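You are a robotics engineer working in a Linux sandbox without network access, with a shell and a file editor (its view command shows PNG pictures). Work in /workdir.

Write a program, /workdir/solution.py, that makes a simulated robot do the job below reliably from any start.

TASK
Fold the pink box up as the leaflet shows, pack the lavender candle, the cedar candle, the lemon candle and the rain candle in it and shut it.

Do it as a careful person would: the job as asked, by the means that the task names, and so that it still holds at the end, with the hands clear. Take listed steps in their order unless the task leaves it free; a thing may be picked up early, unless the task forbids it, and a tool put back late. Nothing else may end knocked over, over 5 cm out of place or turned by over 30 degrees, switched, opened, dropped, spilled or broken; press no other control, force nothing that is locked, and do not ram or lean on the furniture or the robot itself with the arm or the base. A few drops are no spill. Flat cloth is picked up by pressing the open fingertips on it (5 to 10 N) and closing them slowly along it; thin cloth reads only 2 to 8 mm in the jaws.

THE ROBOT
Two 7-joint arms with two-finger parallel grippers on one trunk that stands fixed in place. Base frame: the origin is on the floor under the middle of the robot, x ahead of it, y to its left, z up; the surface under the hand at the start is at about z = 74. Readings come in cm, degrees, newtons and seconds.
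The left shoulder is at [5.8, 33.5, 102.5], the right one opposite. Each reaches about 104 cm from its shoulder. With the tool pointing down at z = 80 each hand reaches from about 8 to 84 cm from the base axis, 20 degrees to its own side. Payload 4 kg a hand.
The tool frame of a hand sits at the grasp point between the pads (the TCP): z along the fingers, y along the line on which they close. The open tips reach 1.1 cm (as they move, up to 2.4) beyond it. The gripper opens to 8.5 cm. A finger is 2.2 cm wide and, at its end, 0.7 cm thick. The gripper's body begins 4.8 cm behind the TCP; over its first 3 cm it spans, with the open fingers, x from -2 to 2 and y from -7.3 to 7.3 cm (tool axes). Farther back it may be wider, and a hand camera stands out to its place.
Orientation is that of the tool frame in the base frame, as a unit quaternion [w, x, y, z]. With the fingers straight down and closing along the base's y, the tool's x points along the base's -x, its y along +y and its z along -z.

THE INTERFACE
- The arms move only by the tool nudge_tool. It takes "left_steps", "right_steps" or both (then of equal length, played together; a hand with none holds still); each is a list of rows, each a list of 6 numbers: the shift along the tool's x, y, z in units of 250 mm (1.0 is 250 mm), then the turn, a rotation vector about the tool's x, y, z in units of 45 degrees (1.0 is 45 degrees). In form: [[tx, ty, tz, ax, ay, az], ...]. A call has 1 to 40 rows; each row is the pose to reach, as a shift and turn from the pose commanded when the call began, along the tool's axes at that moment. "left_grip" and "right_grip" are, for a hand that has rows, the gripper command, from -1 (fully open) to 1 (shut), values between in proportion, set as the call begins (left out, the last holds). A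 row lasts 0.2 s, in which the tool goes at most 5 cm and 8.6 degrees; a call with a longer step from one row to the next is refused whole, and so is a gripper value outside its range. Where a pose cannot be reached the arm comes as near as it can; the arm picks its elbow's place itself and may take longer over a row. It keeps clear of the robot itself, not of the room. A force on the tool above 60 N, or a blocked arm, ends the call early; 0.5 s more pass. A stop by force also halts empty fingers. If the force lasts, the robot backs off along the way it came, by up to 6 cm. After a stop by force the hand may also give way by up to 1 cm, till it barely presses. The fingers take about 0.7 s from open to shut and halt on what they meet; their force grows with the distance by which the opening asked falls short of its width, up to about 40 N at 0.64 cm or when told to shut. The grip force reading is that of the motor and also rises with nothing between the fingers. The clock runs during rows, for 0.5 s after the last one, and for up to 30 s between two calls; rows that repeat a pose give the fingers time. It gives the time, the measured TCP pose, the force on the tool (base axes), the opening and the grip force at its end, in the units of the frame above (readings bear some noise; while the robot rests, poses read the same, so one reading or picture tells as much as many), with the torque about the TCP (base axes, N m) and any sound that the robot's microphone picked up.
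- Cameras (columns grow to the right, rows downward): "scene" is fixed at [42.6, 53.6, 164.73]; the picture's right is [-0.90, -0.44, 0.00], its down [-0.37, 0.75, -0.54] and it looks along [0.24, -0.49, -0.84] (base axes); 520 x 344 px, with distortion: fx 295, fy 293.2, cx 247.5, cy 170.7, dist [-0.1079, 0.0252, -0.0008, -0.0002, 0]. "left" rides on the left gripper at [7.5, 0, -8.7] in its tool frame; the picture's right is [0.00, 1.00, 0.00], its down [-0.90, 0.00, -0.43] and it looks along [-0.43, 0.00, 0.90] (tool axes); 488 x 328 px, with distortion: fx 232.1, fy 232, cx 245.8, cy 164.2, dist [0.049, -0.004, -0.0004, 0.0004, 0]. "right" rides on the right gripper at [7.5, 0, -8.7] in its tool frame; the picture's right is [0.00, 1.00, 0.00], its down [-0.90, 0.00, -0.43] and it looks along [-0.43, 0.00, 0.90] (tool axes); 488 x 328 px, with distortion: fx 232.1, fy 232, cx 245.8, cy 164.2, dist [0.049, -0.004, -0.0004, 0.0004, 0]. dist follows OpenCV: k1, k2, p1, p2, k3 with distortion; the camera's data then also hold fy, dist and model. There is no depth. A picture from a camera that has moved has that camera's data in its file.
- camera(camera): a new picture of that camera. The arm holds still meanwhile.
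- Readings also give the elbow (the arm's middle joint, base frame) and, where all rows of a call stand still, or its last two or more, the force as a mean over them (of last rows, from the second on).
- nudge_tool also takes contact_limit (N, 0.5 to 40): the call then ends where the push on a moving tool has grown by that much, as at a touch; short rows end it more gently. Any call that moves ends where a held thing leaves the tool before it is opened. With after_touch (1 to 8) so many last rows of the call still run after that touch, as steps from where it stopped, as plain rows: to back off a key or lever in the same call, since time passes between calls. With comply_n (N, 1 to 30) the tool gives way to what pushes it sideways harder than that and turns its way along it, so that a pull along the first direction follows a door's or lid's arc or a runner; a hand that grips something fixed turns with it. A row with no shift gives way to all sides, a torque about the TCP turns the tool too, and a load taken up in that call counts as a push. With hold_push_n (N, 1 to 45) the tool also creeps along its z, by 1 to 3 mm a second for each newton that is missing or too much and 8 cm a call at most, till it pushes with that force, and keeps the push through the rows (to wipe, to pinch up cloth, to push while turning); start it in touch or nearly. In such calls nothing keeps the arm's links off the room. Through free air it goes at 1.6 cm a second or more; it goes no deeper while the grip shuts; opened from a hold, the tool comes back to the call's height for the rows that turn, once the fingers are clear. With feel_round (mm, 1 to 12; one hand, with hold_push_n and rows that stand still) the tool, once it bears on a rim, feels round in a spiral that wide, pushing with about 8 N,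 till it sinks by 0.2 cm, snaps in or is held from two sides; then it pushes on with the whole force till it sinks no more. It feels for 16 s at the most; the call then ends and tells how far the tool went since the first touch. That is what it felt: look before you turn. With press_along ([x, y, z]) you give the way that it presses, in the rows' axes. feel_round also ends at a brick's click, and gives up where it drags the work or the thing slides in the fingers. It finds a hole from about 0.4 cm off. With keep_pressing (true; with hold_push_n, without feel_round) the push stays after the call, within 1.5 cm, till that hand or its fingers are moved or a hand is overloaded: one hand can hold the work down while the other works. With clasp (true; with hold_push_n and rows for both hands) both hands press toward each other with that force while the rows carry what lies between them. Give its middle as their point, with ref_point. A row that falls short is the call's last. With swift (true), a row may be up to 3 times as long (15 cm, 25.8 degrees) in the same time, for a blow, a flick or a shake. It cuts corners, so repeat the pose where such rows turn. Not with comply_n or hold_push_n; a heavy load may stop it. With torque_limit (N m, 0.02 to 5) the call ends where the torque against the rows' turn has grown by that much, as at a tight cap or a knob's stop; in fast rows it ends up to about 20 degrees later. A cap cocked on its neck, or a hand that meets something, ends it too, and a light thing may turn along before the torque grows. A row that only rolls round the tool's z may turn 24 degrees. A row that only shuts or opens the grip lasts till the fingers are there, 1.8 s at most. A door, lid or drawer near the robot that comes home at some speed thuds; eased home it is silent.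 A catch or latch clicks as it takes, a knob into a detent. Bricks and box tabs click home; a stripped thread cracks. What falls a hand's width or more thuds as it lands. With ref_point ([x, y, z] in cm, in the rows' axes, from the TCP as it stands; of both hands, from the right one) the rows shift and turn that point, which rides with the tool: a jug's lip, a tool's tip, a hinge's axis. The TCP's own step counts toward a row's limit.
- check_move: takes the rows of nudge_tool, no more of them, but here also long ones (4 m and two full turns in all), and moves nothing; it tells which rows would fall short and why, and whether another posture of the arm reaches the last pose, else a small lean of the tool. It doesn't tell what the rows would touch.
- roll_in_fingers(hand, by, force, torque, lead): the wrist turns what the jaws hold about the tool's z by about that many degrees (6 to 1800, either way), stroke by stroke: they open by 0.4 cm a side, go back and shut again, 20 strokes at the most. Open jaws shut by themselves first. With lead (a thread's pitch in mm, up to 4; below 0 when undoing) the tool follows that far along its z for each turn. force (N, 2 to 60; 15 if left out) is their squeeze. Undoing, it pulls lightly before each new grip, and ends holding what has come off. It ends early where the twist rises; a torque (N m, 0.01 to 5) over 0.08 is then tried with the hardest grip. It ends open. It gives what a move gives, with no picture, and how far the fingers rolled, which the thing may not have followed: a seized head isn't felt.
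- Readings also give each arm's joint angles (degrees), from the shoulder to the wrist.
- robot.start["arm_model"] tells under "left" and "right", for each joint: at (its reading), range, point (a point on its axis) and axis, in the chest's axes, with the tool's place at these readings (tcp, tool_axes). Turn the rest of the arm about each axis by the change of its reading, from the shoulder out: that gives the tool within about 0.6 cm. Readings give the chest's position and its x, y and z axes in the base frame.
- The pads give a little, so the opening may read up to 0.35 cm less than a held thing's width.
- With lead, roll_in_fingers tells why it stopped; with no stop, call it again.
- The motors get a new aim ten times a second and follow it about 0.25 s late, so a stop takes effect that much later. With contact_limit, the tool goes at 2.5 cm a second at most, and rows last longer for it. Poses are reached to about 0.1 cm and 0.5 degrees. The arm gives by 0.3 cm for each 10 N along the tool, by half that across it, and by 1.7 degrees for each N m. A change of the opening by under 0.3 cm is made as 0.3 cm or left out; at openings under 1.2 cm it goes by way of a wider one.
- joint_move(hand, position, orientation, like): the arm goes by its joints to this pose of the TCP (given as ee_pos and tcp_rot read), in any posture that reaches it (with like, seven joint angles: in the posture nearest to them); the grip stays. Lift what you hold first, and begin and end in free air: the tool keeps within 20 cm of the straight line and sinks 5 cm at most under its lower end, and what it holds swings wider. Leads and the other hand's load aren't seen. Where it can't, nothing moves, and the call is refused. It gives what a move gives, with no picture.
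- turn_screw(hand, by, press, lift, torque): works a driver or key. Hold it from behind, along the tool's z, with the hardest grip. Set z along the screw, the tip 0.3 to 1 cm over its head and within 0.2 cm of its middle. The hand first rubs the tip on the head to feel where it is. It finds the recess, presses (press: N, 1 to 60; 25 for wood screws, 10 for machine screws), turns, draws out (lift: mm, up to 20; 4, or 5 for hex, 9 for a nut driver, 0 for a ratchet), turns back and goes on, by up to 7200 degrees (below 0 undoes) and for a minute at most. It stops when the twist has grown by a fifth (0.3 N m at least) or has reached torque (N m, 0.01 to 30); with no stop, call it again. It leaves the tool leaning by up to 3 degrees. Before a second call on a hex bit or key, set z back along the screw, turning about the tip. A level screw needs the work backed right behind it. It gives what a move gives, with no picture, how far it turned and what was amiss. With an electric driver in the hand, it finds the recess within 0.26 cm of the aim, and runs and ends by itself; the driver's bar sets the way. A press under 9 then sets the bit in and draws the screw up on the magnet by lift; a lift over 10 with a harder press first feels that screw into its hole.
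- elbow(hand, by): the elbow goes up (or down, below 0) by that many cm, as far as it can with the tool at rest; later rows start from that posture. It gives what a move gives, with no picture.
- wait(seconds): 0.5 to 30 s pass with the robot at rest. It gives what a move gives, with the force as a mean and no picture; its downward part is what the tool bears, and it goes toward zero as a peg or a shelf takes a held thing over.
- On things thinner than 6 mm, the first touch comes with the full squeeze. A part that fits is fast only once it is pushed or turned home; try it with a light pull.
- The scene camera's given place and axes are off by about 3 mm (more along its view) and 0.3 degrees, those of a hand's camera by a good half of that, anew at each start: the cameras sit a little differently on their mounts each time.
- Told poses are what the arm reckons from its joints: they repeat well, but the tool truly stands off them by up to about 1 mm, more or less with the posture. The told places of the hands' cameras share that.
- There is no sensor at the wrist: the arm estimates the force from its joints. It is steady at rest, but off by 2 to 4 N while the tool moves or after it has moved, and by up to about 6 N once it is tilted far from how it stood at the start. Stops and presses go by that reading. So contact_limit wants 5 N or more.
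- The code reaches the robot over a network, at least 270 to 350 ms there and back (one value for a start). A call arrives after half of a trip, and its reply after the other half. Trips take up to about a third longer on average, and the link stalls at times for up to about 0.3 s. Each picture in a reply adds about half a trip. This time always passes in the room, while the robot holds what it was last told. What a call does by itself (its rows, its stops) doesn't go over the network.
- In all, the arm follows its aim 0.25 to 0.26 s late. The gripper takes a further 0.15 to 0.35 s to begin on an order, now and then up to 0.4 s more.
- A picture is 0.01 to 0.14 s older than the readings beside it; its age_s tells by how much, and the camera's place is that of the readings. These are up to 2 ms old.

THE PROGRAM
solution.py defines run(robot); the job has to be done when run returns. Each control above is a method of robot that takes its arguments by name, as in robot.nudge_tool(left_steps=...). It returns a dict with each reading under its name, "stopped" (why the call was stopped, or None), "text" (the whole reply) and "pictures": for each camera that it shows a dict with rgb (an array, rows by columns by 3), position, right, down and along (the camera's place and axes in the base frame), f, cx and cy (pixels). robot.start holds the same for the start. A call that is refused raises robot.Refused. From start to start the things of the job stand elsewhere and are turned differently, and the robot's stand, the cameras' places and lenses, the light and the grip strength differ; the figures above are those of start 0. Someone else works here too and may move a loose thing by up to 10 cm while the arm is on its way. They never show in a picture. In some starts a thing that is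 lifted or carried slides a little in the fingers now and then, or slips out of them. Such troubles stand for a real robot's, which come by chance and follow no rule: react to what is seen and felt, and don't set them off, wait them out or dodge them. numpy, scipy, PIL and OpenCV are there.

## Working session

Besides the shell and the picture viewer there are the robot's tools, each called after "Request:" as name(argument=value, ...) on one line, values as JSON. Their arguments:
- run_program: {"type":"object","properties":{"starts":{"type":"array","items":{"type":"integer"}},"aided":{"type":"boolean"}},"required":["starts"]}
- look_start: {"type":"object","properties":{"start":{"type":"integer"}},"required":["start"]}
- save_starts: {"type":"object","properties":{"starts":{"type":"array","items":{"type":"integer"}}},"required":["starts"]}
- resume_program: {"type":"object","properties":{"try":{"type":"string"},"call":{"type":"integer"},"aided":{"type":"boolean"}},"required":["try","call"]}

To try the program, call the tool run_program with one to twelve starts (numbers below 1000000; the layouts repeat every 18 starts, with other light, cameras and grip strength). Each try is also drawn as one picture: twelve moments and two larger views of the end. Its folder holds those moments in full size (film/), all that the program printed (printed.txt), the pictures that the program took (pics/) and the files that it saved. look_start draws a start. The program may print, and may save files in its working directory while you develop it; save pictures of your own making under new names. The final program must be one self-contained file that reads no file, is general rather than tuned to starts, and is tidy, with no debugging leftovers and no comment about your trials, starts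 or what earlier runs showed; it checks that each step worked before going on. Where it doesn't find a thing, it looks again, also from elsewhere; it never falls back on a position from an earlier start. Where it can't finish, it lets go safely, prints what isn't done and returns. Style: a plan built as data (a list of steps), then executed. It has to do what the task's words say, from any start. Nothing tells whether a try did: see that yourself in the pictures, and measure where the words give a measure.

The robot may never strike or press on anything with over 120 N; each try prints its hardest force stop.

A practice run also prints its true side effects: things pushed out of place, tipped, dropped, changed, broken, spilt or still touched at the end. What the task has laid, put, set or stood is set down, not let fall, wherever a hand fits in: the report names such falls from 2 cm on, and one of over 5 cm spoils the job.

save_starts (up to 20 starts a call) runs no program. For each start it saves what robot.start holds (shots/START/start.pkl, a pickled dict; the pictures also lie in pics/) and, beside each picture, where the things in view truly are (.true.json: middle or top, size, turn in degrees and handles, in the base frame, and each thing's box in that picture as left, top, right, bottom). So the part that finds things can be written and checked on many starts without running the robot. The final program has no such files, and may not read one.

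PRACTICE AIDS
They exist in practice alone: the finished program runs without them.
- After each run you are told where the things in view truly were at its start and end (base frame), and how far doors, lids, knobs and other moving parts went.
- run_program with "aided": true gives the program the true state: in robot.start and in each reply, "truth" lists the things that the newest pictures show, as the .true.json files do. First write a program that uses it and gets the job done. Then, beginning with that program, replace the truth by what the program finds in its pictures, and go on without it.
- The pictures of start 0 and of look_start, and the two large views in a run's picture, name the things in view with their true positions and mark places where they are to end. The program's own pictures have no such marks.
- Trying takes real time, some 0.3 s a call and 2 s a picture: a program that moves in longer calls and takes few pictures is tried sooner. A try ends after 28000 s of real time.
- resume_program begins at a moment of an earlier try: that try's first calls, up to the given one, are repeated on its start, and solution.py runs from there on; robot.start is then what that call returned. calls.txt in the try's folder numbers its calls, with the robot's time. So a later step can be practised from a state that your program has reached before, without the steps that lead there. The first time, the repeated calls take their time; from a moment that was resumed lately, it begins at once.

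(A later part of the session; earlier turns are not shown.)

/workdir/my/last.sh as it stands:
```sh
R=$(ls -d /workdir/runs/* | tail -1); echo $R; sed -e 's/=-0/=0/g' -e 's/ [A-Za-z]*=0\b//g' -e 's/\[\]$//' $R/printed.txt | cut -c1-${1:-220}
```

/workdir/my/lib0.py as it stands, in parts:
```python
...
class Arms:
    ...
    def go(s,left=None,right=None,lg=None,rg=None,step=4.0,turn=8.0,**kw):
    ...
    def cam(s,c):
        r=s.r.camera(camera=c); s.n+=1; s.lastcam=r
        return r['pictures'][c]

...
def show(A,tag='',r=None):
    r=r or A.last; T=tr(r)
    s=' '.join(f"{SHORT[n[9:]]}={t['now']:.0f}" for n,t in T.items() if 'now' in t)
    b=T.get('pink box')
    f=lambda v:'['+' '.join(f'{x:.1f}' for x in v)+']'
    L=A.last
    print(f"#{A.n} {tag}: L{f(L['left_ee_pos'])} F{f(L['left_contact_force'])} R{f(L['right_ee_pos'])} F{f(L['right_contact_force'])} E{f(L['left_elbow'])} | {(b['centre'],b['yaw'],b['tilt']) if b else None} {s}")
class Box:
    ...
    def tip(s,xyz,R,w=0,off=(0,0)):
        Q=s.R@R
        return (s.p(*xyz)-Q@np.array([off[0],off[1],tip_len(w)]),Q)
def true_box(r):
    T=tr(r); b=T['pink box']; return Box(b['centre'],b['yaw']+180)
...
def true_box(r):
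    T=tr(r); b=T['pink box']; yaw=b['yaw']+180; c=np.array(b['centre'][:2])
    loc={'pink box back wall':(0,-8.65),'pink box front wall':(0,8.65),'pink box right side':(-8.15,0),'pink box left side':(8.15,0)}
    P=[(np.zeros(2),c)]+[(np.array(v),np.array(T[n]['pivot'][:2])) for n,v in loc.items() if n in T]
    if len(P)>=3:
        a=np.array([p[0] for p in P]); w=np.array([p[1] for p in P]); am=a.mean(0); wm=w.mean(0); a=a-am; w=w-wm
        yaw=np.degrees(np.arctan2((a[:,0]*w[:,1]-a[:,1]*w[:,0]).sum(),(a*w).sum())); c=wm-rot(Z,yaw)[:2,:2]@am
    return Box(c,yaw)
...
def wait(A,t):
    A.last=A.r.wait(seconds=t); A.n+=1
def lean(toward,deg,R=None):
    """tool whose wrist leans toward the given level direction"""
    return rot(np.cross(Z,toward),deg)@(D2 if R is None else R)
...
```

```bash
cd /workdir; sh my/last.sh | sed -e 's/ E\[[^]]*\]//' | cut -c1-200
```

```text
/workdir/runs/030_start0
off left 1.04 0.4 [6.1, 63.2, -57.9, 82.0, 44.8, 42.9, -65.7]
#5 press: L[40.3 -12.2 88.3] F[0.9 2.7 -0.8] R[55.5 -21.3 76.4] F[-6.6 -2.7 18.6] | ([53.5, 7.1, 74.2], 179.0, 0) fW=86 nW=82 nBE=78 fBE=81 nS=90 fS=90 WT=94 IW=85 FW=90
#6 140: L[47.7 -14.3 78.9] F[-2.0 2.0 2.5] R[55.5 -21.3 76.4] F[-6.0 -2.9 18.5] | ([53.6, 7.1, 74.2], 179.0, 0) nW=146 fW=86 nBE=78 fBE=81 nS=90 fS=90 IW=85 WT=94 FW=90
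#7 150: L[48.2 -14.3 78.4] F[-0.6 1.7 4.0] R[55.5 -21.3 76.4] F[-5.6 -2.5 18.2] | ([53.6, 7.1, 74.2], 179.0, 0) nW=155 fW=86 nBE=78 fBE=81 nS=90 fS=90 IW=85 WT=94 FW=90
#8 160: L[48.6 -14.3 77.9] F[-1.7 2.1 3.1] R[55.5 -21.3 76.4] F[-5.5 -2.6 18.2] | ([53.6, 7.1, 74.2], 179.0, 0) nW=163 fW=86 nBE=78 fBE=81 nS=90 fS=90 IW=85 WT=94 FW=90
#9 170: L[49.0 -14.3 77.3] F[-1.6 1.8 3.9] R[55.5 -21.3 76.4] F[-6.0 -2.8 18.6] | ([53.6, 7.1, 74.2], 179.0, 0) nW=172 fW=86 nBE=78 fBE=81 nS=90 fS=90 IW=85 WT=94 FW=90
#10 released: L[39.3 -12.2 88.3] F[-0.5 1.6 -1.4] R[55.5 -21.3 76.4] F[-5.5 -2.6 18.3] | ([53.6, 7.1, 74.2], 179.0, 0) fW=86 nW=96 nBE=78 fBE=81 nS=90 fS=90 WT=94 IW=85 FW=90
== end of s_nw2 call 11
off left 1.0 0.7 [13.0, 60.7, -39.6, 83.6, 24.5, 30.2, -49.5]
#14 press: L[51.3 -11.0 76.5] F[-4.1 5.2 13.5] R[65.0 -19.0 85.2] F[-1.3 -1.4 -0.2] | ([53.6, 7.0, 74.2], 179.0, 0) nW=96 nBE=78 fW=86 fBE=81 nS=90 fS=90 IW=85 WT=94 FW=90
#15 140: L[51.3 -11.0 76.5] F[-4.0 5.2 13.8] R[57.9 -18.4 78.5] F[1.2 -0.3 1.8] | ([53.6, 7.0, 74.2], 179.0, 0) fW=155 nW=96 nBE=78 fBE=81 nS=90 fS=90 IW=85 WT=94 FW=90
#16 150: L[51.3 -11.0 76.5] F[-4.0 5.2 13.8] R[57.5 -18.5 78.0] F[1.2 -0.4 2.2] | ([53.6, 7.0, 74.2], 179.0, 0) fW=161 nW=96 nBE=78 fBE=81 nS=90 fS=90 IW=85 WT=94 FW=90
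#17 160: L[51.3 -11.0 76.5] F[-4.0 5.2 13.8] R[57.2 -18.4 77.6] F[0.4 -0.2 1.7] | ([53.6, 7.0, 74.2], 179.0, 0) fW=168 nW=96 nBE=78 fBE=81 nS=90 fS=90 IW=85 WT=94 FW=90
#18 170: L[51.3 -11.0 76.5] F[-4.0 5.0 13.6] R[57.1 -18.4 77.2] F[2.9 0.8 3.9] | ([53.6, 7.0, 74.2], 179.0, 0) fW=172 nW=96 nBE=78 fBE=81 nS=90 fS=90 IW=85 WT=94 FW=90
#19 released: L[51.3 -11.0 76.5] F[-4.0 5.1 13.5] R[65.0 -19.1 85.3] F[-1.2 0.2 -0.2] | ([53.6, 7.0, 74.2], 179.0, 0) nW=96 nBE=78 fW=98 fBE=81 nS=90 fS=90 IW=85 WT=94 FW=90
== end of s_fw2 call 19
#21 below: L[51.3 -11.0 76.5] F[-4.3 5.3 14.0] R[46.8 -28.4 73.3] F[-0.9 -1.5 1.1] | ([53.6, 7.0, 74.2], 179.0, 0) nW=96 nBE=78 fW=98 fBE=81 nS=90 fS=90 IW=85 WT=94 FW=90
#22 100: L[51.4 -11.0 76.5] F[-3.7 4.9 13.9] R[46.9 -24.1 79.1] F[-0.9 -4.2 2.8] | ([53.6, 7.0, 74.2], 179.0, 0) FLAP=106 nW=96 nBE=78 fW=98 fBE=81 nS=90 fS=90 IW=85 WT=94 FW=90
#23 released: L[51.4 -11.1 76.6] F[-3.6 4.6 13.8] R[46.8 -30.6 85.7] F[-0.2 -0.9 -0.7] | ([53.6, 7.0, 74.2], 179.0, 0) nW=96 nBE=78 fW=98 fBE=81 FLAP=53 nS=90 fS=90 IW=85 WT=94 FW=90
== end of s_flap call 24
off left 1.03 0.3 [-2.4, 54.6, -38.0, 92.7, 27.1, 36.6, -40.8]
#26 press: L[53.6 7.7 76.6] F[-5.4 5.0 18.9] R[46.8 -30.6 85.7] F[0.1 -1.3 -0.1] | ([53.6, 7.0, 74.1], 179.0, 0) IW=85 FW=90 WT=94 fS=90 nS=90 fBE=81 nBE=78 FLAP=53 nW=96 fW=98
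#28 top: L[53.7 7.7 76.6] F[-4.1 5.2 19.0] R[59.6 2.1 79.3] F[0.0 -0.7 -0.9] | ([53.6, 7.0, 74.1], 179.0, 0) fBE=169 fS=90 IW=85 FW=90 WT=94 nS=90 nBE=78 fW=98 nW=96 FLAP=53
#29 released: L[53.7 7.7 76.6] F[-3.8 5.0 18.8] R[58.5 -4.8 86.4] F[-1.2 0.9 -1.6] | ([53.6, 7.0, 74.1], 179.0, 0) IW=85 FW=90 WT=94 fS=90 nS=90 fBE=90 nBE=78 fW=98 nW=96 FLAP=53
#31 top: L[53.7 7.7 76.6] F[-3.7 4.9 18.9] R[47.3 2.3 79.5] F[1.9 -0.1 -0.5] | ([53.6, 7.0, 74.1], 179.0, 0) nBE=172 nS=90 IW=85 FW=90 WT=94 fS=90 fBE=90 nW=96 fW=98 FLAP=53
#32 released: L[53.7 7.6 76.6] F[-3.5 4.8 18.7] R[48.1 -4.6 86.3] F[-0.2 0.0 -0.4] | ([53.6, 7.0, 74.1], 179.0, 0) IW=85 FW=90 WT=94 fS=90 nS=90 nBE=90 fBE=90 nW=96 fW=98 FLAP=53
== end of s_be call 32
off left 1.07 0.4 [4.0, 54.1, -34.6, 89.8, 26.8, 39.3, -44.3]
#35 press: L[53.5 5.4 76.6] F[-5.8 5.7 19.3] R[48.1 -4.6 86.3] F[-0.7 -0.1 -0.1] | ([53.6, 7.0, 74.1], 179.0, 0) nS=90 fS=90 nBE=90 fBE=90 IW=85 FW=90 WT=94 nW=96 fW=98 FLAP=53
#39 below: L[53.8 5.4 76.6] F[-1.7 3.1 16.6] R[44.7 -6.0 73.4] F[-6.9 1.2 -2.1] | ([53.8, 6.9, 74.1], 180.0, 0) nBE=90 nS=90 fS=90 fBE=90 IW=85 nW=96 FW=90 WT=94 fW=98 FLAP=53
#40 10: L[53.9 5.3 76.7] F[-0.3 2.7 15.8] R[44.8 -6.3 74.5] F[-4.4 1.7 -6.8] | ([53.9, 6.9, 74.1], -180.0, 0) nBE=90 nS=90 fS=90 fBE=90 BW=13 IW=85 nW=95 FW=90 WT=94 LID=-1 fW=98 FLAP=53
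#41 30: L[54.0 5.3 76.7] F[1.3 1.8 14.2] R[44.8 -6.4 76.0] F[-4.5 2.0 -7.5] | ([54.0, 6.8, 74.1], -179.0, 0) nBE=90 nS=90 fS=90 fBE=90 BW=30 nW=95 IW=85 FW=90 WT=94 LID=-1 fW=98 FLAP=53
#42 60: L[54.1 5.3 76.6] F[3.1 1.7 13.0] R[44.7 -5.5 78.4] F[-6.3 -1.3 -4.6] | ([54.2, 6.9, 74.1], -178.0, 0) nBE=90 nS=90 fS=90 BW=57 fBE=90 nW=95 IW=85 FW=90 WT=94 LID=-1 fW=98 FLAP=53
#43 80: L[54.2 5.3 76.7] F[3.8 1.7 13.1] R[44.8 -4.0 79.5] F[-7.1 -3.3 -5.0] | ([54.2, 6.9, 74.1], -177.0, 0) nBE=90 BW=77 nS=90 fS=90 fBE=90 nW=95 IW=85 FW=90 WT=94 LID=-1 fW=98 FLAP=53
#44 90: L[54.2 5.3 76.6] F[3.9 1.7 13.1] R[44.8 -3.2 79.8] F[-6.8 -3.1 -4.0] | ([54.2, 6.9, 74.1], -177.0, 0) nBE=90 BW=87 nS=90 fS=90 fBE=90 nW=95 IW=85 FW=90 WT=94 fW=98 FLAP=53
#45 released: L[54.2 5.3 76.6] F[3.8 1.8 13.2] R[39.7 -6.5 75.4] F[-1.5 2.0 -0.1] | ([54.2, 6.9, 74.1], -177.0, 0) nS=90 nBE=90 fS=90 fBE=90 BW=30 IW=85 FW=90 WT=94 nW=95 LID=-1 fW=98 FLAP=53
#48 free: L[53.5 5.5 87.7] F[0.1 2.0 -1.1] R[41.2 -19.9 100.0] F[-0.9 0.9 -0.9] | ([53.9, 7.0, 74.1], -177.0, 0) WT=94 nS=90 nBE=90 fS=90 fBE=90 IW=85 FW=90 BW=30 FLAP=53 nW=95 LID=-1 fW=98
== end of s_bw call 49
#52 pushed: L[53.1 5.0 77.8] F[-0.3 1.5 -1.1] R[41.2 -19.8 100.0] F[-0.8 0.8 -1.5] | ([62.6, 6.9, 74.1], 180.0, 0) nS=90 nBE=90 BW=26 IW=85 WT=94 FW=90 fBE=90 fS=90 nW=95 LID=-2 fW=98
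#53 up: L[51.0 5.0 90.3] F[0.2 1.4 -1.0] R[41.2 -19.8 100.0] F[-0.7 0.9 -1.6] | ([62.6, 6.9, 74.1], 180.0, 0) nS=90 nBE=90 WT=94 IW=85 FW=90 nW=95 BW=26 fBE=90 fS=90 LID=-2 FLAP=53
== end of s_back call 53
#84 packed: L[58.0 29.9 88.0] F[-0.3 1.5 -1.2] R[58.0 -30.0 94.1] F[-0.4 1.2 -0.6] | ([62.6, 6.9, 74.1], 180.0, 0) FLAP=53 IW=85 nW=95 LID=-2 fW=98 nS=90 fS=90 BW=26 nBE=90 fBE=90
== end of s_pack call 84
tool y [-1.22464680e-16 -7.07106781e-01  7.07106781e-01]
#86 block: L[62.5 18.0 79.7] F[-1.2 5.0 -1.8] R[58.0 -30.0 94.0] F[-0.1 1.6 -1.0] | ([62.6, 6.9, 74.1], 180.0, 0) IW=85 FLAP=53 nS=90 fS=90 nBE=90 fBE=90 nW=95 LID=-2 BW=26 fW=98
[-32.2, 71.6, -53.7, 78.0, 7.2, 48.0, 1.0]
#87 behind: L[62.6 18.1 79.7] F[-1.0 4.4 -1.9] R[62.6 -26.2 81.3] F[-1.5 -3.0 1.2] | ([62.6, 6.9, 74.1], 180.0, 0) IW=85 FLAP=53 LID=-2 nS=90 fS=90 fW=98 nW=95 nBE=90 fBE=90 BW=26
#88 in: L[62.5 18.1 79.7] F[-1.6 3.4 -1.8] R[62.6 -4.2 81.2] F[-0.6 -2.7 0.8] | ([62.7, 6.7, 74.1], -180.0, 0) IW=85 BW=90 LID=5 nBE=90 fBE=90 nW=95 fW=98 nS=90 fS=90 FLAP=53
#89 t 42: L[62.5 18.1 79.7] F[-1.1 4.9 -2.5] R[62.5 0.4 81.7] F[0.2 -1.9 1.8] | ([62.7, 7.2, 74.1], -180.0, 0) IW=85 BW=90 LID=52 nBE=90 fBE=90 nW=95 FLAP=53 fW=98 nS=90 fS=90
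#90 t 33: L[62.5 18.1 79.7] F[-1.5 5.0 -2.2] R[62.5 1.0 81.3] F[-0.8 -2.0 1.7] | ([62.7, 7.2, 74.1], -180.0, 0) IW=85 BW=90 LID=63 FLAP=53 nBE=90 fBE=90 nW=95 fW=98 nS=90 fS=90
#91 left off: L[62.6 21.1 83.7] F[-1.2 4.3 -3.1] R[62.5 0.9 81.2] F[-0.2 -1.7 1.5] | ([62.7, 7.2, 74.1], -180.0, 0) BW=90 LID=63 FLAP=53 nBE=90 fBE=90 IW=85 nW=95 fW=98 nS=90 fS=90
#92 t 25: L[62.6 21.1 83.7] F[-1.3 4.4 -3.1] R[62.5 1.4 80.8] F[-0.7 0.2 0.6] | ([62.7, 7.3, 74.1], -180.0, 0) BW=90 LID=72 FLAP=53 nBE=90 fBE=90 IW=85 nW=95 fW=98 nS=90 fS=90
#93 at flap: L[62.5 18.7 85.4] F[-1.1 4.3 -1.2] R[62.5 1.4 80.9] F[-0.7 -0.2 0.4] | ([62.7, 7.3, 74.1], -180.0, 0) FLAP=53 BW=90 LID=71 nBE=90 fBE=90 IW=85 nW=95 fW=98 nS=90 fS=90
#94 flap in: L[62.5 16.2 83.3] F[-1.5 8.6 -1.6] R[62.6 1.3 80.8] F[-1.0 -2.1 -0.2] | ([62.7, 6.9, 74.1], -180.0, 0) FLAP=90 LID=77 BW=86 IW=85 nBE=89 fBE=89 nW=95 fW=98 nS=90 fS=90
#96 18: L[62.6 16.3 82.4] F[-1.8 5.8 2.6] R[62.5 1.4 80.7] F[-2.2 -3.9 1.4] | ([62.7, 6.8, 74.1], -180.0, 0) FLAP=91 WT=94 LID=79 BW=86 FW=90 IW=85 nBE=89 fBE=89 nW=95 fW=97 nS=90 fS=90
#97 14: L[62.5 16.5 82.1] F[-1.3 6.5 2.2] R[62.5 1.5 80.9] F[-1.9 -3.4 5.9] | ([62.7, 6.8, 74.1], -180.0, 0) FLAP=91 WT=94 LID=78 FW=90 BW=87 IW=85 nBE=89 fBE=89 nW=95 fW=97 nS=90 fS=90
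#98 11: L[62.6 16.6 81.9] F[-1.4 5.3 1.3] R[62.5 1.8 81.1] F[-4.2 -5.0 9.2] | ([62.7, 6.8, 74.1], -180.0, 0) FLAP=93 WT=94 LID=76 FW=90 IW=85 BW=89 nBE=90 fBE=90 nW=95 fW=97 nS=90 fS=90
#99 left off: L[62.5 21.2 85.2] F[-0.7 2.7 -2.0] R[62.6 1.8 81.1] F[-3.8 -4.1 8.7] | ([62.7, 6.9, 74.1], -180.0, 0) LID=76 BW=89 nBE=90 fBE=90 FLAP=93 WT=94 nW=95 fW=97 FW=89 nS=90 IW=85 fS=90
off right 1.11 1.6 [9.6, 61.9, -38.7, 61.4, 24.3, 56.9, -39.8]
#100 t 14: L[62.5 21.1 85.2] F[-1.0 3.0 -2.0] R[62.6 2.1 81.3] F[-3.4 -3.6 13.6] | ([62.8, 7.0, 74.1], -180.0, 0) LID=75 BW=90 nBE=90 FLAP=94 fBE=90 WT=94 nW=95 fW=97 FW=89 nS=90 IW=85 fS=90
off right 1.42 1.9 [11.8, 62.0, -37.3, 59.2, 24.9, 59.6, -40.8]
#101 t 11: L[62.5 21.1 85.2] F[-1.0 2.9 -2.0] R[62.6 2.2 81.4] F[-5.5 -3.8 18.9] | ([62.8, 7.0, 74.1], -180.0, 0) LID=77 BW=89 FLAP=92 nBE=90 fBE=90 WT=94 nW=95 fW=97 FW=89 nS=90 IW=85 fS=90
   >> 102 ['stopped in row 2 (right hand): the held thing left the tool; the commanded pose is now the measured one']
held-thing stop; going on
off right 1.94 2.2 [14.9, 62.3, -35.1, 56.1, 25.3, 62.8, -41.8]
#103 t 8: L[62.5 21.1 85.2] F[-1.6 2.7 -1.7] R[62.7 2.8 81.6] F[-6.0 1.2 23.3] | ([62.7, 7.3, 74.1], -180.0, 0) LID=79 BW=86 FLAP=89 nBE=89 WT=94 fBE=89 nW=95 fW=97 FW=89 IW=85 nS=90 fS=90
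   >> 104 ['stopped in row 3 (right hand): the arm was blocked (hand on something outside); the commanded pose is now the ']
STOPPED stopped in row 3 (right hand): the arm was blocked (hand on something outsi
#104 t 6: L[62.5 21.1 85.2] F[-2.3 3.2 -1.0] R[62.7 3.2 81.7] F[0.9 -2.0 2.9] | ([62.8, 7.7, 74.1], -179.0, 0) LID=79 BW=87 FLAP=90 WT=94 nBE=89 fBE=89 nW=95 fW=97 FW=89 IW=85 nS=90 fS=90
#105 off: L[62.5 21.1 85.2] F[-2.1 3.2 -1.2] R[62.7 2.1 82.0] F[1.4 1.2 0.9] | ([62.8, 7.7, 74.1], -179.0, 0) LID=79 BW=86 FLAP=89 WT=94 nBE=89 fBE=89 nW=95 fW=97 FW=89 IW=85 nS=90 fS=90
#106 off: L[62.5 21.1 85.2] F[-2.1 3.2 -1.1] R[62.8 1.3 89.5] F[-0.8 -0.1 -0.9] | ([62.8, 7.7, 74.1], -179.0, 0) FLAP=89 WT=94 FW=89 LID=79 IW=85 BW=86 nW=95 nBE=89 fW=97 fBE=89 nS=90 fS=90
#107 later: L[62.5 21.1 85.2] F[-2.2 3.1 -1.2] R[62.8 1.3 89.5] F[-0.7 -0.2 -0.9] | ([62.8, 7.7, 74.1], -179.0, 0) FLAP=89 WT=94 FW=89 LID=79 IW=85 BW=86 nW=95 nBE=89 fW=97 fBE=89 nS=90 fS=90
== end of s_shut2 call 110
```

```bash
cd /workdir; cat > my/e20.py <<'EOF'
def s_shut3(A):
    B=true_box(A.last)
    RL=lean(Y,45)
    C=lambda y,z: B.tip((0,y,z),RL,0,(0,0.72))
    A.go(left=[C(13,12),C(11,4.4)]); A.go(left=[C(8.6,4.4)],step=0.7); show(A,'block')
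    def P(beta,t,back=0,s=1.2):
        b=np.radians(beta); d=-Y*np.cos(b)+Z*np.sin(b); n=Y*np.sin(b)+Z*np.cos(b)
        c=np.array([0,-8.65,0.13])+(5.15-s)*d-0.13*n-back*Y
        return B.tip(c,lean(-Y,t),8.5,(0,4.25))
    A.go(right=[B.tip((0,-38,20),lean(-Y,40),8.5),B.tip((0,-36,10),lean(-Y,70),8.5),P(45,70,22)],rg=8.5)
    A.go(right=[P(45,70,0)],step=1.5); show(A,f'in')
    A.go(right=[P(70,70),P(88,62),P(90,50),P(90,42),P(90,38)],step=0.7,turn=3); show(A,f't 38')
    def G(d,a): return C(-8.65+d*np.cos(np.radians(a)),5.28+d*np.sin(np.radians(a)))
    A.go(left=[C(12,4.4),G(22,15),G(20.5,24)],step=1.5); show(A,'left off')
    A.go(left=[G(18.5,24),G(17,22.5),G(15.3,20)],step=0.6); show(A,'flap in')
    A.go(left=[G(15.3,14)],right=[P(90,31)],step=0.4,turn=1.75); show(A,'a')
    A.go(left=[G(15.3,8)],right=[P(90,25)],step=0.4,turn=1.5); show(A,'b')
    A.go(left=[G(15.5,5.5)],right=[P(90,21)],step=0.2,turn=1); show(A,'c')
    A.go(left=[G(16.1,5.5)],right=[P(90,18)],step=0.2,turn=1); show(A,'d')
    A.go(left=[C(10.5,7),C(12,10)],step=1); show(A,'left off')
    if A.last['right_contact_force'][2]>8: return
    for t in (14,11,8,6):
        A.go(right=[P(90,t)],step=0.7,turn=2); show(A,f't {t}')
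    p,R=A.cmd['right']
    A.go(right=[(p+B.R@[0,-1,0.5],R)],step=0.5); show(A,'off')
    A.go(right=[(p+B.R@[0,-2,8],R)],step=0.5); show(A,'off')
    wait(A,10); show(A,'later'); A.cam('scene'); A.cam('right'); A.cam('left')
STAGES=[s_shut3]
EOF
cat my/lib0.py my/e10.py my/e20.py > solution.py; sed -n 339,343p runs/030_start0/calls.txt
```

```text
339 756.6 s nudge_tool
340 758.8 s nudge_tool
341 759.2 s camera
342 762.5 s nudge_tool
343 763.9 s nudge_tool
```

Request:
resume_program(try="030_start0", call=341, aided=true)

```text
start 0: the program ran to its end; ended at 815 s after 22 calls; force stops 0; side effects: none; picture: runs/031_start0/film.png
truly, at the start (base frame, cm): pink box middle [66.9, 6.4, 74.1], turned -179.0 degrees; lavender candle middle [66.6, 41.9, 75.7], turned 0.0 degrees; pink box inside top [66.9, 6.3, 74.3], turned -179.0 degrees; cedar candle middle [58.1, 38.6, 75.7], turned -152.0 degrees; lemon candle middle [62.7, -34.8, 75.7], turned -153.0 degrees; rain candle middle [74.3, -32.1, 75.7], turned 71.0 degrees; pink box right lid wing middle [57.5, -15.9, 74.1], turned to 0.0 degrees (shut 90.0, open 0.0); pink box right front ear middle [56.1, 17.6, 74.1], turned to -0.0 degrees (shut 90.0, open 0.0); pink box right back ear middle [56.3, -4.8, 74.1], turned to 0.0 degrees (shut 90.0, open 0.0); pink box lid middle [67.2, -15.5, 74.1], turned to 0.0 degrees (shut 90.0, open 0.0); pink box lid flap middle [67.3, -25.7, 74.1], turned to 0.0 degrees (shut 90.0, open 0.0); pink box inner wall middle [66.7, 23.4, 74.1], turned to -0.0 degrees (shut 90.0, open 0.0); pink box back wall middle [67.0, -4.8, 74.1], turned to -0.0 degrees (shut 90.0, open 0.0); pink box wall top middle [66.8, 20.6, 74.1], turned to -0.0 degrees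 (shut 90.0, open 0.0); pink box front wall middle [66.8, 17.7, 74.1], turned to -0.0 degrees (shut 90.0, open 0.0); pink box right side middle [56.2, 6.3, 74.1], turned to -0.0 degrees (shut 90.0, open 0.0)
truly, at the end (base frame, cm): pink box middle [62.7, 7.0, 74.1], turned -180.0 degrees; pink box wall top middle [62.7, 15.3, 79.2], turned to 93.7 degrees (shut 90.0, open 0.0); pink box front wall middle [62.7, 15.7, 76.7], turned to 89.5 degrees (shut 90.0, open 0.0); pink box lid middle [62.7, 6.3, 78.9], turned to 94.6 degrees (shut 90.0, open 0.0); pink box inner wall middle [62.7, 15.0, 76.7], turned to 85.5 degrees (shut 90.0, open 0.0); pink box back wall middle [62.7, -1.8, 76.7], turned to 87.7 degrees (shut 90.0, open 0.0); pink box lid flap middle [62.7, 14.5, 76.5], turned to 85.1 degrees (shut 90.0, open 0.0); pink box left front ear middle [67.9, 15.3, 76.7], turned to 89.6 degrees (shut 90.0, open 0.0); pink box left back ear middle [68.1, -1.3, 76.7], turned to 89.5 degrees (shut 90.0, open 0.0); pink box right lid wing middle [55.2, 6.5, 76.9], turned to 95.0 degrees (shut 90.0, open 0.0); pink box left lid wing middle [70.2, 6.6, 76.9], turned to 97.2 degrees (shut 90.0, open 0.0); pink box right side middle [54.6, 7.0, 76.7], turned to 89.9 degrees (shut 90.0, open 0.0); pink box left side middle [70.9, 7.0, 76.7], turned to 89.8 degrees (shut 90.0, open 0.0); leaflet middle [95.1, -6.4, 87.3], turned -90.0 degrees
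truly, parts that move: pink box right lid wing turns from 90 (shut) to 0 (open) degrees: 0 at the start, 0 to 171.7 on the way, 95 at the end; pink box right front ear turns from 90 (shut) to 0 (open) degrees: -0 at the start, -0 to -0 on the way, -0 at the end; pink box right back ear turns from 90 (shut) to 0 (open) degrees: 0 at the start, 0 to 171.5 on the way, 89.5 at the end; pink box lid turns from 90 (shut) to 0 (open) degrees: 0 at the start, -2.1 to 94.6 on the way, 94.6 at the end; pink box lid flap turns from 90 (shut) to 0 (open) degrees: 0 at the start, 0 to 105.5 on the way, 85.1 at the end; pink box inner wall turns from 90 (shut) to 0 (open) degrees: -0 at the start, -0 to 85.5 on the way, 85.5 at the end; pink box back wall turns from 90 (shut) to 0 (open) degrees: -0 at the start, -0 to 90.5 on the way, 87.7 at the end; pink box wall top turns from 90 (shut) to 0 (open) degrees: -0 at the start, -0 to 94.4 on the way, 93.7 at the end
4] F[-0.2 -4.8 1.0] E[38.5 52.6 120.6] | ([62.7, 7.0, 74.1], -180.0, 0) FLAP=102 LID=67 BW=84 nBE=90 fBE=90 IW=86 nW=95 fW=98 nS=90 fS=90
#8 a: L[62.6 15.5 84.1] F[-0.3 5.5 0.0] R[62.4 1.1 81.2] F[-1.2 -2.7 2.9] E[38.8 53.3 119.3] | ([62.7, 7.0, 74.1], -180.0, 0) FLAP=104 LID=72 BW=86 nBE=89 IW=86 fBE=89 nW=95 fW=98 nS=90 fS=90
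#9 b: L[62.6 15.9 82.6] F[0.1 5.5 -0.9] R[62.4 1.4 80.8] F[-2.2 -3.6 2.2] E[39.1 53.6 118.3] | ([62.7, 7.0, 74.1], -180.0, 0) FLAP=105 LID=76 BW=87 IW=86 nBE=89 fBE=89 nW=95 fW=98 nS=90 fS=90
#10 c: L[62.5 16.1 81.9] F[-1.9 6.6 -1.1] R[62.4 1.6 80.7] F[-1.3 -2.5 3.4] E[39.2 53.7 117.9] | ([62.7, 7.0, 74.1], -180.0, 0) FLAP=102 LID=80 BW=86 IW=86 nBE=89 fBE=89 nW=95 fW=98 nS=90 fS=90
#11 d: L[62.5 16.5 82.0] F[-2.1 2.3 -1.2] R[62.4 1.8 80.3] F[0.8 -0.9 1.2] E[39.1 54.0 117.9] | ([62.7, 7.0, 74.1], -180.0, 0) FLAP=92 LID=84 BW=87 IW=86 nBE=89 fBE=89 nW=95 fW=98 nS=90 fS=90
#12 left off: L[62.6 21.2 85.3] F[-1.3 3.2 -4.2] R[62.4 1.7 80.4] F[0.2 0.0 0.8] E[36.8 56.0 119.6] | ([62.7, 7.0, 74.1], -180.0, 0) LID=84 BW=87 nBE=89 fBE=89 FLAP=92 nW=95 fW=98 nS=90 IW=86 fS=90
#13 t 14: L[62.6 21.2 85.2] F[-1.3 3.2 -4.2] R[62.5 1.9 80.1] F[0.5 -1.3 2.3] E[36.8 56.0 119.6] | ([62.7, 7.0, 74.1], -180.0, 0) LID=88 BW=87 nBE=89 fBE=89 nW=95 fW=97 FLAP=91 nS=90 fS=90 IW=86
#14 t 11: L[62.6 21.2 85.2] F[-1.4 3.3 -4.0] R[62.5 2.0 79.8] F[-0.2 -0.2 0.7] E[36.8 56.0 119.6] | ([62.7, 7.0, 74.1], -180.0, 0) LID=91 BW=87 nBE=90 fBE=89 nW=95 fW=97 nS=90 FLAP=88 fS=90 IW=86
#15 t 8: L[62.6 21.2 85.2] F[-1.5 3.3 -4.0] R[62.4 2.1 79.8] F[-1.1 -1.2 1.8] E[36.8 56.0 119.6] | ([62.7, 7.0, 74.1], -180.0, 0) LID=93 BW=88 nBE=90 fBE=90 nW=95 fW=97 nS=90 fS=90 IW=86 FLAP=86
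#16 t 6: L[62.6 21.1 85.2] F[-1.4 3.2 -3.9] R[62.5 2.1 79.6] F[-0.5 -1.4 2.7] E[36.8 56.0 119.6] | ([62.7, 7.0, 74.1], -180.0, 0) LID=95 BW=88 nBE=90 fBE=90 nW=95 fW=97 nS=90 fS=90 IW=86 FLAP=85
#17 off: L[62.6 21.2 85.2] F[-1.4 3.2 -4.0] R[62.5 1.2 80.0] F[0.0 -0.5 -1.0] E[36.8 56.0 119.6] | ([62.7, 7.0, 74.1], -180.0, 0) BW=88 LID=95 nBE=90 fBE=90 nW=95 fW=97 nS=90 IW=86 fS=90 FLAP=85
#18 off: L[62.6 21.2 85.2] F[-1.4 3.2 -4.0] R[62.5 0.2 87.6] F[-0.5 1.6 -0.5] E[36.8 56.0 119.6] | ([62.7, 7.0, 74.1], -180.0, 0) IW=86 LID=95 FLAP=85 BW=88 nBE=90 fBE=90 nW=95 fW=97 nS=90 fS=90
#19 later: L[62.6 21.2 85.2] F[-1.4 3.2 -4.0] R[62.5 0.2 87.5] F[-0.6 1.5 -0.6] E[36.8 56.0 119.6] | ([62.7, 7.0, 74.1], -180.0, 0) LID=95 IW=86 BW=88 FLAP=85 nBE=90 fBE=90 nW=95 fW=97 nS=90 fS=90
== end of s_shut3 call 22
```

```bash
cd /workdir; sh my/last.sh | sed -e 's/ E\[[^]]*\]//' -e 's/ [nf][BF]E=[0-9]*//g' -e 's/ [nf]S=90//g' | cut -c1-200
```

```text
/workdir/runs/031_start0
#2 block: L[62.6 17.8 79.6] F[-2.3 4.5 -2.2] R[58.0 -30.0 94.0] F[0.1 2.2 -1.0] | ([62.6, 6.8, 74.1], 180.0, 0) IW=85 FLAP=53 nW=95 LID=-2 BW=26 fW=98
#4 in: L[62.6 17.8 79.6] F[-2.2 3.9 -1.5] R[62.4 -4.2 81.1] F[-1.2 -2.6 -0.6] | ([62.8, 6.5, 74.1], -179.0, 0) IW=85 BW=90 LID=6 nW=95 fW=98 FLAP=53
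#5 t 38: L[62.6 17.8 79.6] F[-1.9 5.4 -1.3] R[62.5 0.7 81.5] F[-0.7 -2.5 2.9] | ([62.7, 7.0, 74.1], -180.0, 0) IW=86 LID=58 BW=90 FLAP=53 nW=95 fW=98
#6 left off: L[62.6 19.2 88.9] F[-2.4 4.5 -2.4] R[62.5 0.7 81.4] F[-0.4 -3.1 2.1] | ([62.7, 7.0, 74.1], -180.0, 0) LID=58 BW=90 FLAP=53 nW=95 fW=98 IW=86
#7 flap in: L[62.6 15.0 85.8] F[-0.4 7.1 1.1] R[62.5 0.6 81.4] F[-0.2 -4.8 1.0] | ([62.7, 7.0, 74.1], -180.0, 0) FLAP=102 LID=67 BW=84 IW=86 nW=95 fW=98
#8 a: L[62.6 15.5 84.1] F[-0.3 5.5 0.0] R[62.4 1.1 81.2] F[-1.2 -2.7 2.9] | ([62.7, 7.0, 74.1], -180.0, 0) FLAP=104 LID=72 BW=86 IW=86 nW=95 fW=98
#9 b: L[62.6 15.9 82.6] F[0.1 5.5 -0.9] R[62.4 1.4 80.8] F[-2.2 -3.6 2.2] | ([62.7, 7.0, 74.1], -180.0, 0) FLAP=105 LID=76 BW=87 IW=86 nW=95 fW=98
#10 c: L[62.5 16.1 81.9] F[-1.9 6.6 -1.1] R[62.4 1.6 80.7] F[-1.3 -2.5 3.4] | ([62.7, 7.0, 74.1], -180.0, 0) FLAP=102 LID=80 BW=86 IW=86 nW=95 fW=98
#11 d: L[62.5 16.5 82.0] F[-2.1 2.3 -1.2] R[62.4 1.8 80.3] F[0.8 -0.9 1.2] | ([62.7, 7.0, 74.1], -180.0, 0) FLAP=92 LID=84 BW=87 IW=86 nW=95 fW=98
#12 left off: L[62.6 21.2 85.3] F[-1.3 3.2 -4.2] R[62.4 1.7 80.4] F[0.2 0.0 0.8] | ([62.7, 7.0, 74.1], -180.0, 0) LID=84 BW=87 FLAP=92 nW=95 fW=98 IW=86
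#13 t 14: L[62.6 21.2 85.2] F[-1.3 3.2 -4.2] R[62.5 1.9 80.1] F[0.5 -1.3 2.3] | ([62.7, 7.0, 74.1], -180.0, 0) LID=88 BW=87 nW=95 fW=97 FLAP=91 IW=86
#14 t 11: L[62.6 21.2 85.2] F[-1.4 3.3 -4.0] R[62.5 2.0 79.8] F[-0.2 -0.2 0.7] | ([62.7, 7.0, 74.1], -180.0, 0) LID=91 BW=87 nW=95 fW=97 FLAP=88 IW=86
#15 t 8: L[62.6 21.2 85.2] F[-1.5 3.3 -4.0] R[62.4 2.1 79.8] F[-1.1 -1.2 1.8] | ([62.7, 7.0, 74.1], -180.0, 0) LID=93 BW=88 nW=95 fW=97 IW=86 FLAP=86
#16 t 6: L[62.6 21.1 85.2] F[-1.4 3.2 -3.9] R[62.5 2.1 79.6] F[-0.5 -1.4 2.7] | ([62.7, 7.0, 74.1], -180.0, 0) LID=95 BW=88 nW=95 fW=97 IW=86 FLAP=85
#17 off: L[62.6 21.2 85.2] F[-1.4 3.2 -4.0] R[62.5 1.2 80.0] F[0.0 -0.5 -1.0] | ([62.7, 7.0, 74.1], -180.0, 0) BW=88 LID=95 nW=95 fW=97 IW=86 FLAP=85
#18 off: L[62.6 21.2 85.2] F[-1.4 3.2 -4.0] R[62.5 0.2 87.6] F[-0.5 1.6 -0.5] | ([62.7, 7.0, 74.1], -180.0, 0) IW=86 LID=95 FLAP=85 BW=88 nW=95 fW=97
#19 later: L[62.6 21.2 85.2] F[-1.4 3.2 -4.0] R[62.5 0.2 87.5] F[-0.6 1.5 -0.6] | ([62.7, 7.0, 74.1], -180.0, 0) LID=95 IW=86 BW=88 FLAP=85 nW=95 fW=97
== end of s_shut3 call 22
```

View /workdir/runs/031_start0/film.png

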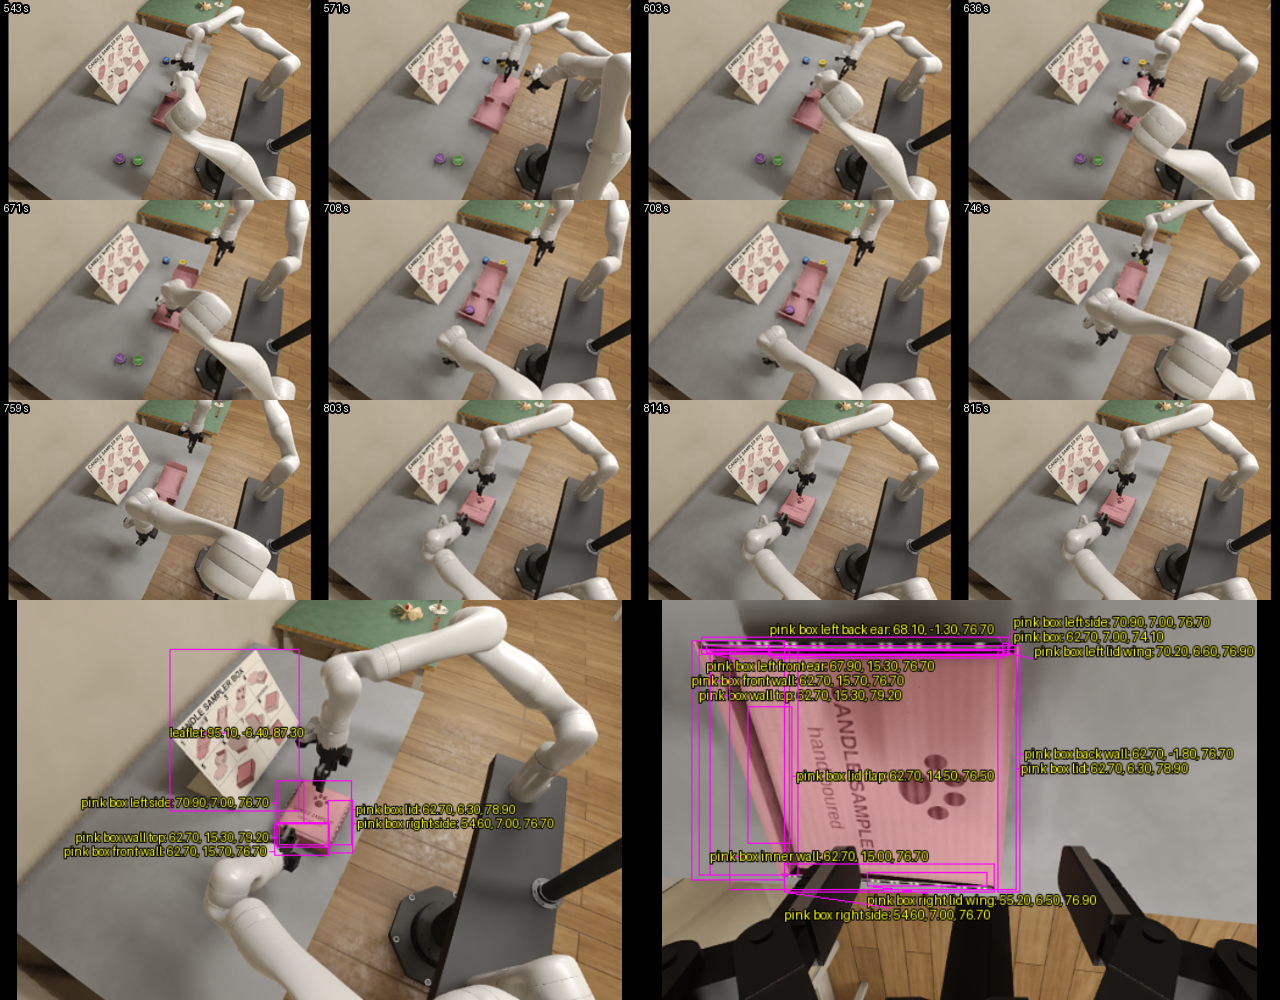

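```bash
cd /workdir; ls runs/*/pics/*.png | grep -v '/000_' | grep -v scene | tr '\n' ' '; cat my/proj.py; cat my/kin.py; cat start0/pics/000_left.json
```

```text
runs/002_start0/pics/003_right.png runs/002_start0/pics/006_right.png runs/002_start0/pics/008_right.png runs/002_start0/pics/011_right.png runs/002_start0/pics/013_right.png runs/002_start0/pics/016_right.png runs/002_start0/pics/018_right.png runs/002_start0/pics/020_right.png runs/002_start0/pics/023_right.png runs/003_start0/pics/006_right.png runs/003_start0/pics/007_left.png runs/003_start0/pics/026_right.png runs/003_start0/pics/042_right.png runs/004_start0/pics/021_right.png runs/004_start0/pics/037_right.png runs/005_start0/pics/019_right.png runs/005_start0/pics/035_right.png runs/005_start0/pics/051_right.png runs/006_start0/pics/021_right.png runs/006_start0/pics/037_right.png runs/007_start0/pics/018_right.png runs/007_start0/pics/062_right.png runs/008_start0/pics/018_right.png runs/008_start0/pics/062_right.png runs/010_start0/pics/035_right.png runs/010_start0/pics/072_left.png runs/011_start0/pics/073_left.png runs/011_start0/pics/095_left.png runs/012_start0/pics/123_left.png runs/013_start0/pics/149_left.png runs/014_start0/pics/151_left.png runs/015_start0/pics/151_left.png runs/016_start0/pics/158_left.png runs/017_start0/pics/160_left.png runs/017_start0/pics/171_left.png runs/018_start0/pics/173_left.png runs/018_start0/pics/185_left.png runs/019_start0/pics/187_left.png runs/019_start0/pics/195_left.png runs/020_start0/pics/197_left.png runs/020_start0/pics/267_right.png runs/021_start0/pics/270_right.png runs/022_start0/pics/328_right.png runs/023_start0/pics/330_right.png runs/024_start0/pics/331_right.png runs/025_start0/pics/373_right.png runs/025_start0/pics/382_right.png runs/026_start0/pics/387_right.png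 runs/028_start0/pics/393_left.png runs/028_start0/pics/394_right.png runs/029_start0/pics/398_left.png runs/029_start0/pics/412_right.png runs/029_start0/pics/413_left.png runs/030_start0/pics/416_left.png runs/030_start0/pics/431_right.png runs/030_start0/pics/432_left.png runs/031_start0/pics/428_right.png runs/031_start0/pics/429_left.png import numpy as np, cv2
def ray(p,uv):
    K=np.array([[p['f'],0,p['cx']],[0,p.get('fy',p['f']),p['cy']],[0,0,1]])
    n=cv2.undistortPoints(np.array(uv,float).reshape(-1,1,2),K,np.array(p['dist'],float)).reshape(-1,2)
    return n[:,:1]*np.array(p['right'])+n[:,1:]*np.array(p['down'])+np.array(p['along'])
def onz(p,uv,z):
    d=ray(p,uv); o=np.array(p['position']); return o+d*((z-o[2])/d[:,2:])
def project(p,P):
    P=np.asarray(P,float); sh=P.shape[:-1]; d=P.reshape(-1,3)-np.array(p['position'])
    z=d@np.array(p['along']); x=d@np.array(p['right'])/z; y=d@np.array(p['down'])/z
    k1,k2,p1,p2,k3=p['dist']; r=x*x+y*y; f=1+k1*r+k2*r*r+k3*r**3
    u=p['f']*(x*f+2*p1*x*y+p2*(r+2*x*x))+p['cx']; v=p.get('fy',p['f'])*(y*f+p1*(r+2*y*y)+2*p2*x*y)+p['cy']
    bad=(z<=0)|(r>2.5); u[bad]=-1e4
    return np.stack([u,v],-1).reshape(*sh,2)
def load(path):
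    import json
    p=json.load(open(path+'.json')); p['rgb']=cv2.imread(path+'.png')[...,::-1].copy(); return p
def ortho(p,c,yaw,xr,yr,z,res=30):
    a=np.radians(yaw); ex=np.array([np.cos(a),np.sin(a)]); ey=np.array([-np.sin(a),np.cos(a)])
    X,Y=np.meshgrid(np.arange(xr[1],xr[0],-1/res),np.arange(yr[1],yr[0],-1/res),indexing='ij')
    P=np.dstack([np.array(c[:2])+X[...,None]*ex+Y[...,None]*ey,np.full(X.shape,z)])
    uv=project(p,P).astype(np.float32)
    return cv2.remap(p['rgb'],uv[...,0],uv[...,1],cv2.INTER_CUBIC)
import numpy as np, pickle, sys
sys.path.insert(0,'/workdir/my')
from lib0 import *
S0=pickle.load(open('/workdir/shots/0/start.pkl','rb'))
CH=np.array([0,0,102.48])
def rod(a,t):
    K=np.array([[0,-a[2],a[1]],[a[2],0,-a[0]],[-a[1],a[0],0]]); return np.eye(3)+np.sin(t)*K+(1-np.cos(t))*K@K
class Kin:
    def __init__(s,h):
        m=S0['arm_model'][h]; s.at=np.radians(m['at']); s.rg=np.radians(m['range']); s.pt=np.array(m['point'])+CH
        s.ax=np.array([unit(a) for a in m['axis']]); s.tcp=np.array(m['tcp'])+CH; s.R=np.array(m['tool_axes']).T; s.h=h
    def fk(s,q):
        R=np.eye(3); t=np.zeros(3); P=[];Ax=[]
        for i in range(7):
            P.append(R@s.pt[i]+t); Ax.append(R@s.ax[i])
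            Q=rod(s.ax[i],q[i]-s.at[i]); t=t+R@(s.pt[i]-Q@s.pt[i]); R=R@Q
        return R@s.tcp+t,R@s.R,np.array(P),np.array(Ax)
    def ik(s,p,R,q,it=40,pull=0.0):
        q=q.copy()
        for k in range(it):
            t,Q,P,Ax=s.fk(q)
            e=np.r_[(p-t)/30,Rot.from_matrix(R@Q.T).as_rotvec()]
            if np.linalg.norm(e)<1e-4 and (k>3 or not pull): break
            J=np.vstack([np.cross(Ax,t-P).T/30,Ax.T])
            free=np.ones(7)
            for _ in range(2):
                Jf=J*free; Ji=Jf.T@np.linalg.inv(Jf@Jf.T+1e-3*np.eye(6)); dq=Ji@e
                if pull and k<4:
                    m=(q-s.rg.mean(1))/(np.diff(s.rg,axis=1)[:,0]/2); g=-pull*m**7
                    dq+=(np.eye(7)-Ji@Jf)@(g*free)
                hit=((q+dq<s.rg[:,0])|(q+dq>s.rg[:,1]))&(free>0)
                if not hit.any(): break
                free[hit]=0
            dq*=min(1,0.3/(np.abs(dq).max()+1e-9)); q=np.clip(q+dq,s.rg[:,0],s.rg[:,1])
        t,Q,P,Ax=s.fk(q)
        return q,np.linalg.norm(p-t),np.degrees(Rot.from_matrix(R@Q.T).magnitude())
    def follow(s,ways,q=None):
        q=s.at.copy() if q is None else q; out=[]
        p,R=s.fk(q)[:2]
        for w,W in ways:
            w=np.asarray(w,float); rv=Rot.from_matrix(R.T@W).as_rotvec(); n=int(max(np.linalg.norm(w-p)/3,np.linalg.norm(rv)/0.12))+1
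            for i in range(1,n+1): q,e,a=s.ik(p+(w-p)*i/n,R@Rot.from_rotvec(rv*i/n).as_matrix(),q,10,0.1)
            out.append((q.copy(),e,a)); p,R=w,W
        return out
K={h:Kin(h) for h in ('left','right')}
if __name__=='__main__':
    for h,q in (('right',[38.0,73.8,-59.7,130.5,119.8,116.8,-175.0]),('left',[-21.7,68.8,-50.6,83.1,24.1,28.6,158.6])):
        t,R,P,Ax=K[h].fk(np.radians(q)); print(t.round(1),R.round(2),P.round(1))
{"position": [40.1, 26.26, 108.89], "right": [0.0016, 1.0, -0.0003], "down": [0.9022, -0.0013, 0.4313], "along": [0.4313, -0.001, -0.9022], "f": 232.1, "cx": 245.8, "cy": 164.2, "fy": 232.0, "dist": [0.049, -0.004, -0.0004, 0.0004, 0], "model": "radial", "age_s": 0.024}
```

```bash
cd /workdir; python3 - <<'EOF'
from PIL import Image
fs=['runs/011_start0/pics/095_left.png','runs/019_start0/pics/195_left.png','runs/002_start0/pics/006_right.png','runs/010_start0/pics/072_left.png']
W=Image.new('RGB',(1562,1050))
for i,f in enumerate(fs):
    W.paste(Image.open(f).resize((781,525),Image.LANCZOS),(i%2*781,i//2*525))
W.save('my/z.png')
import glob
W=Image.new('RGB',(6*325,6*218))
for s in range(18):
  for k,c in enumerate(('left','right')):
    i=s*2+k
    W.paste(Image.open(f'shots/{s}/pics/000_{c}.png').resize((325,218),Image.LANCZOS),(i%6*325,i//6*218))
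W.save('my/z2.png')
EOF
```

```text
(no output)
```

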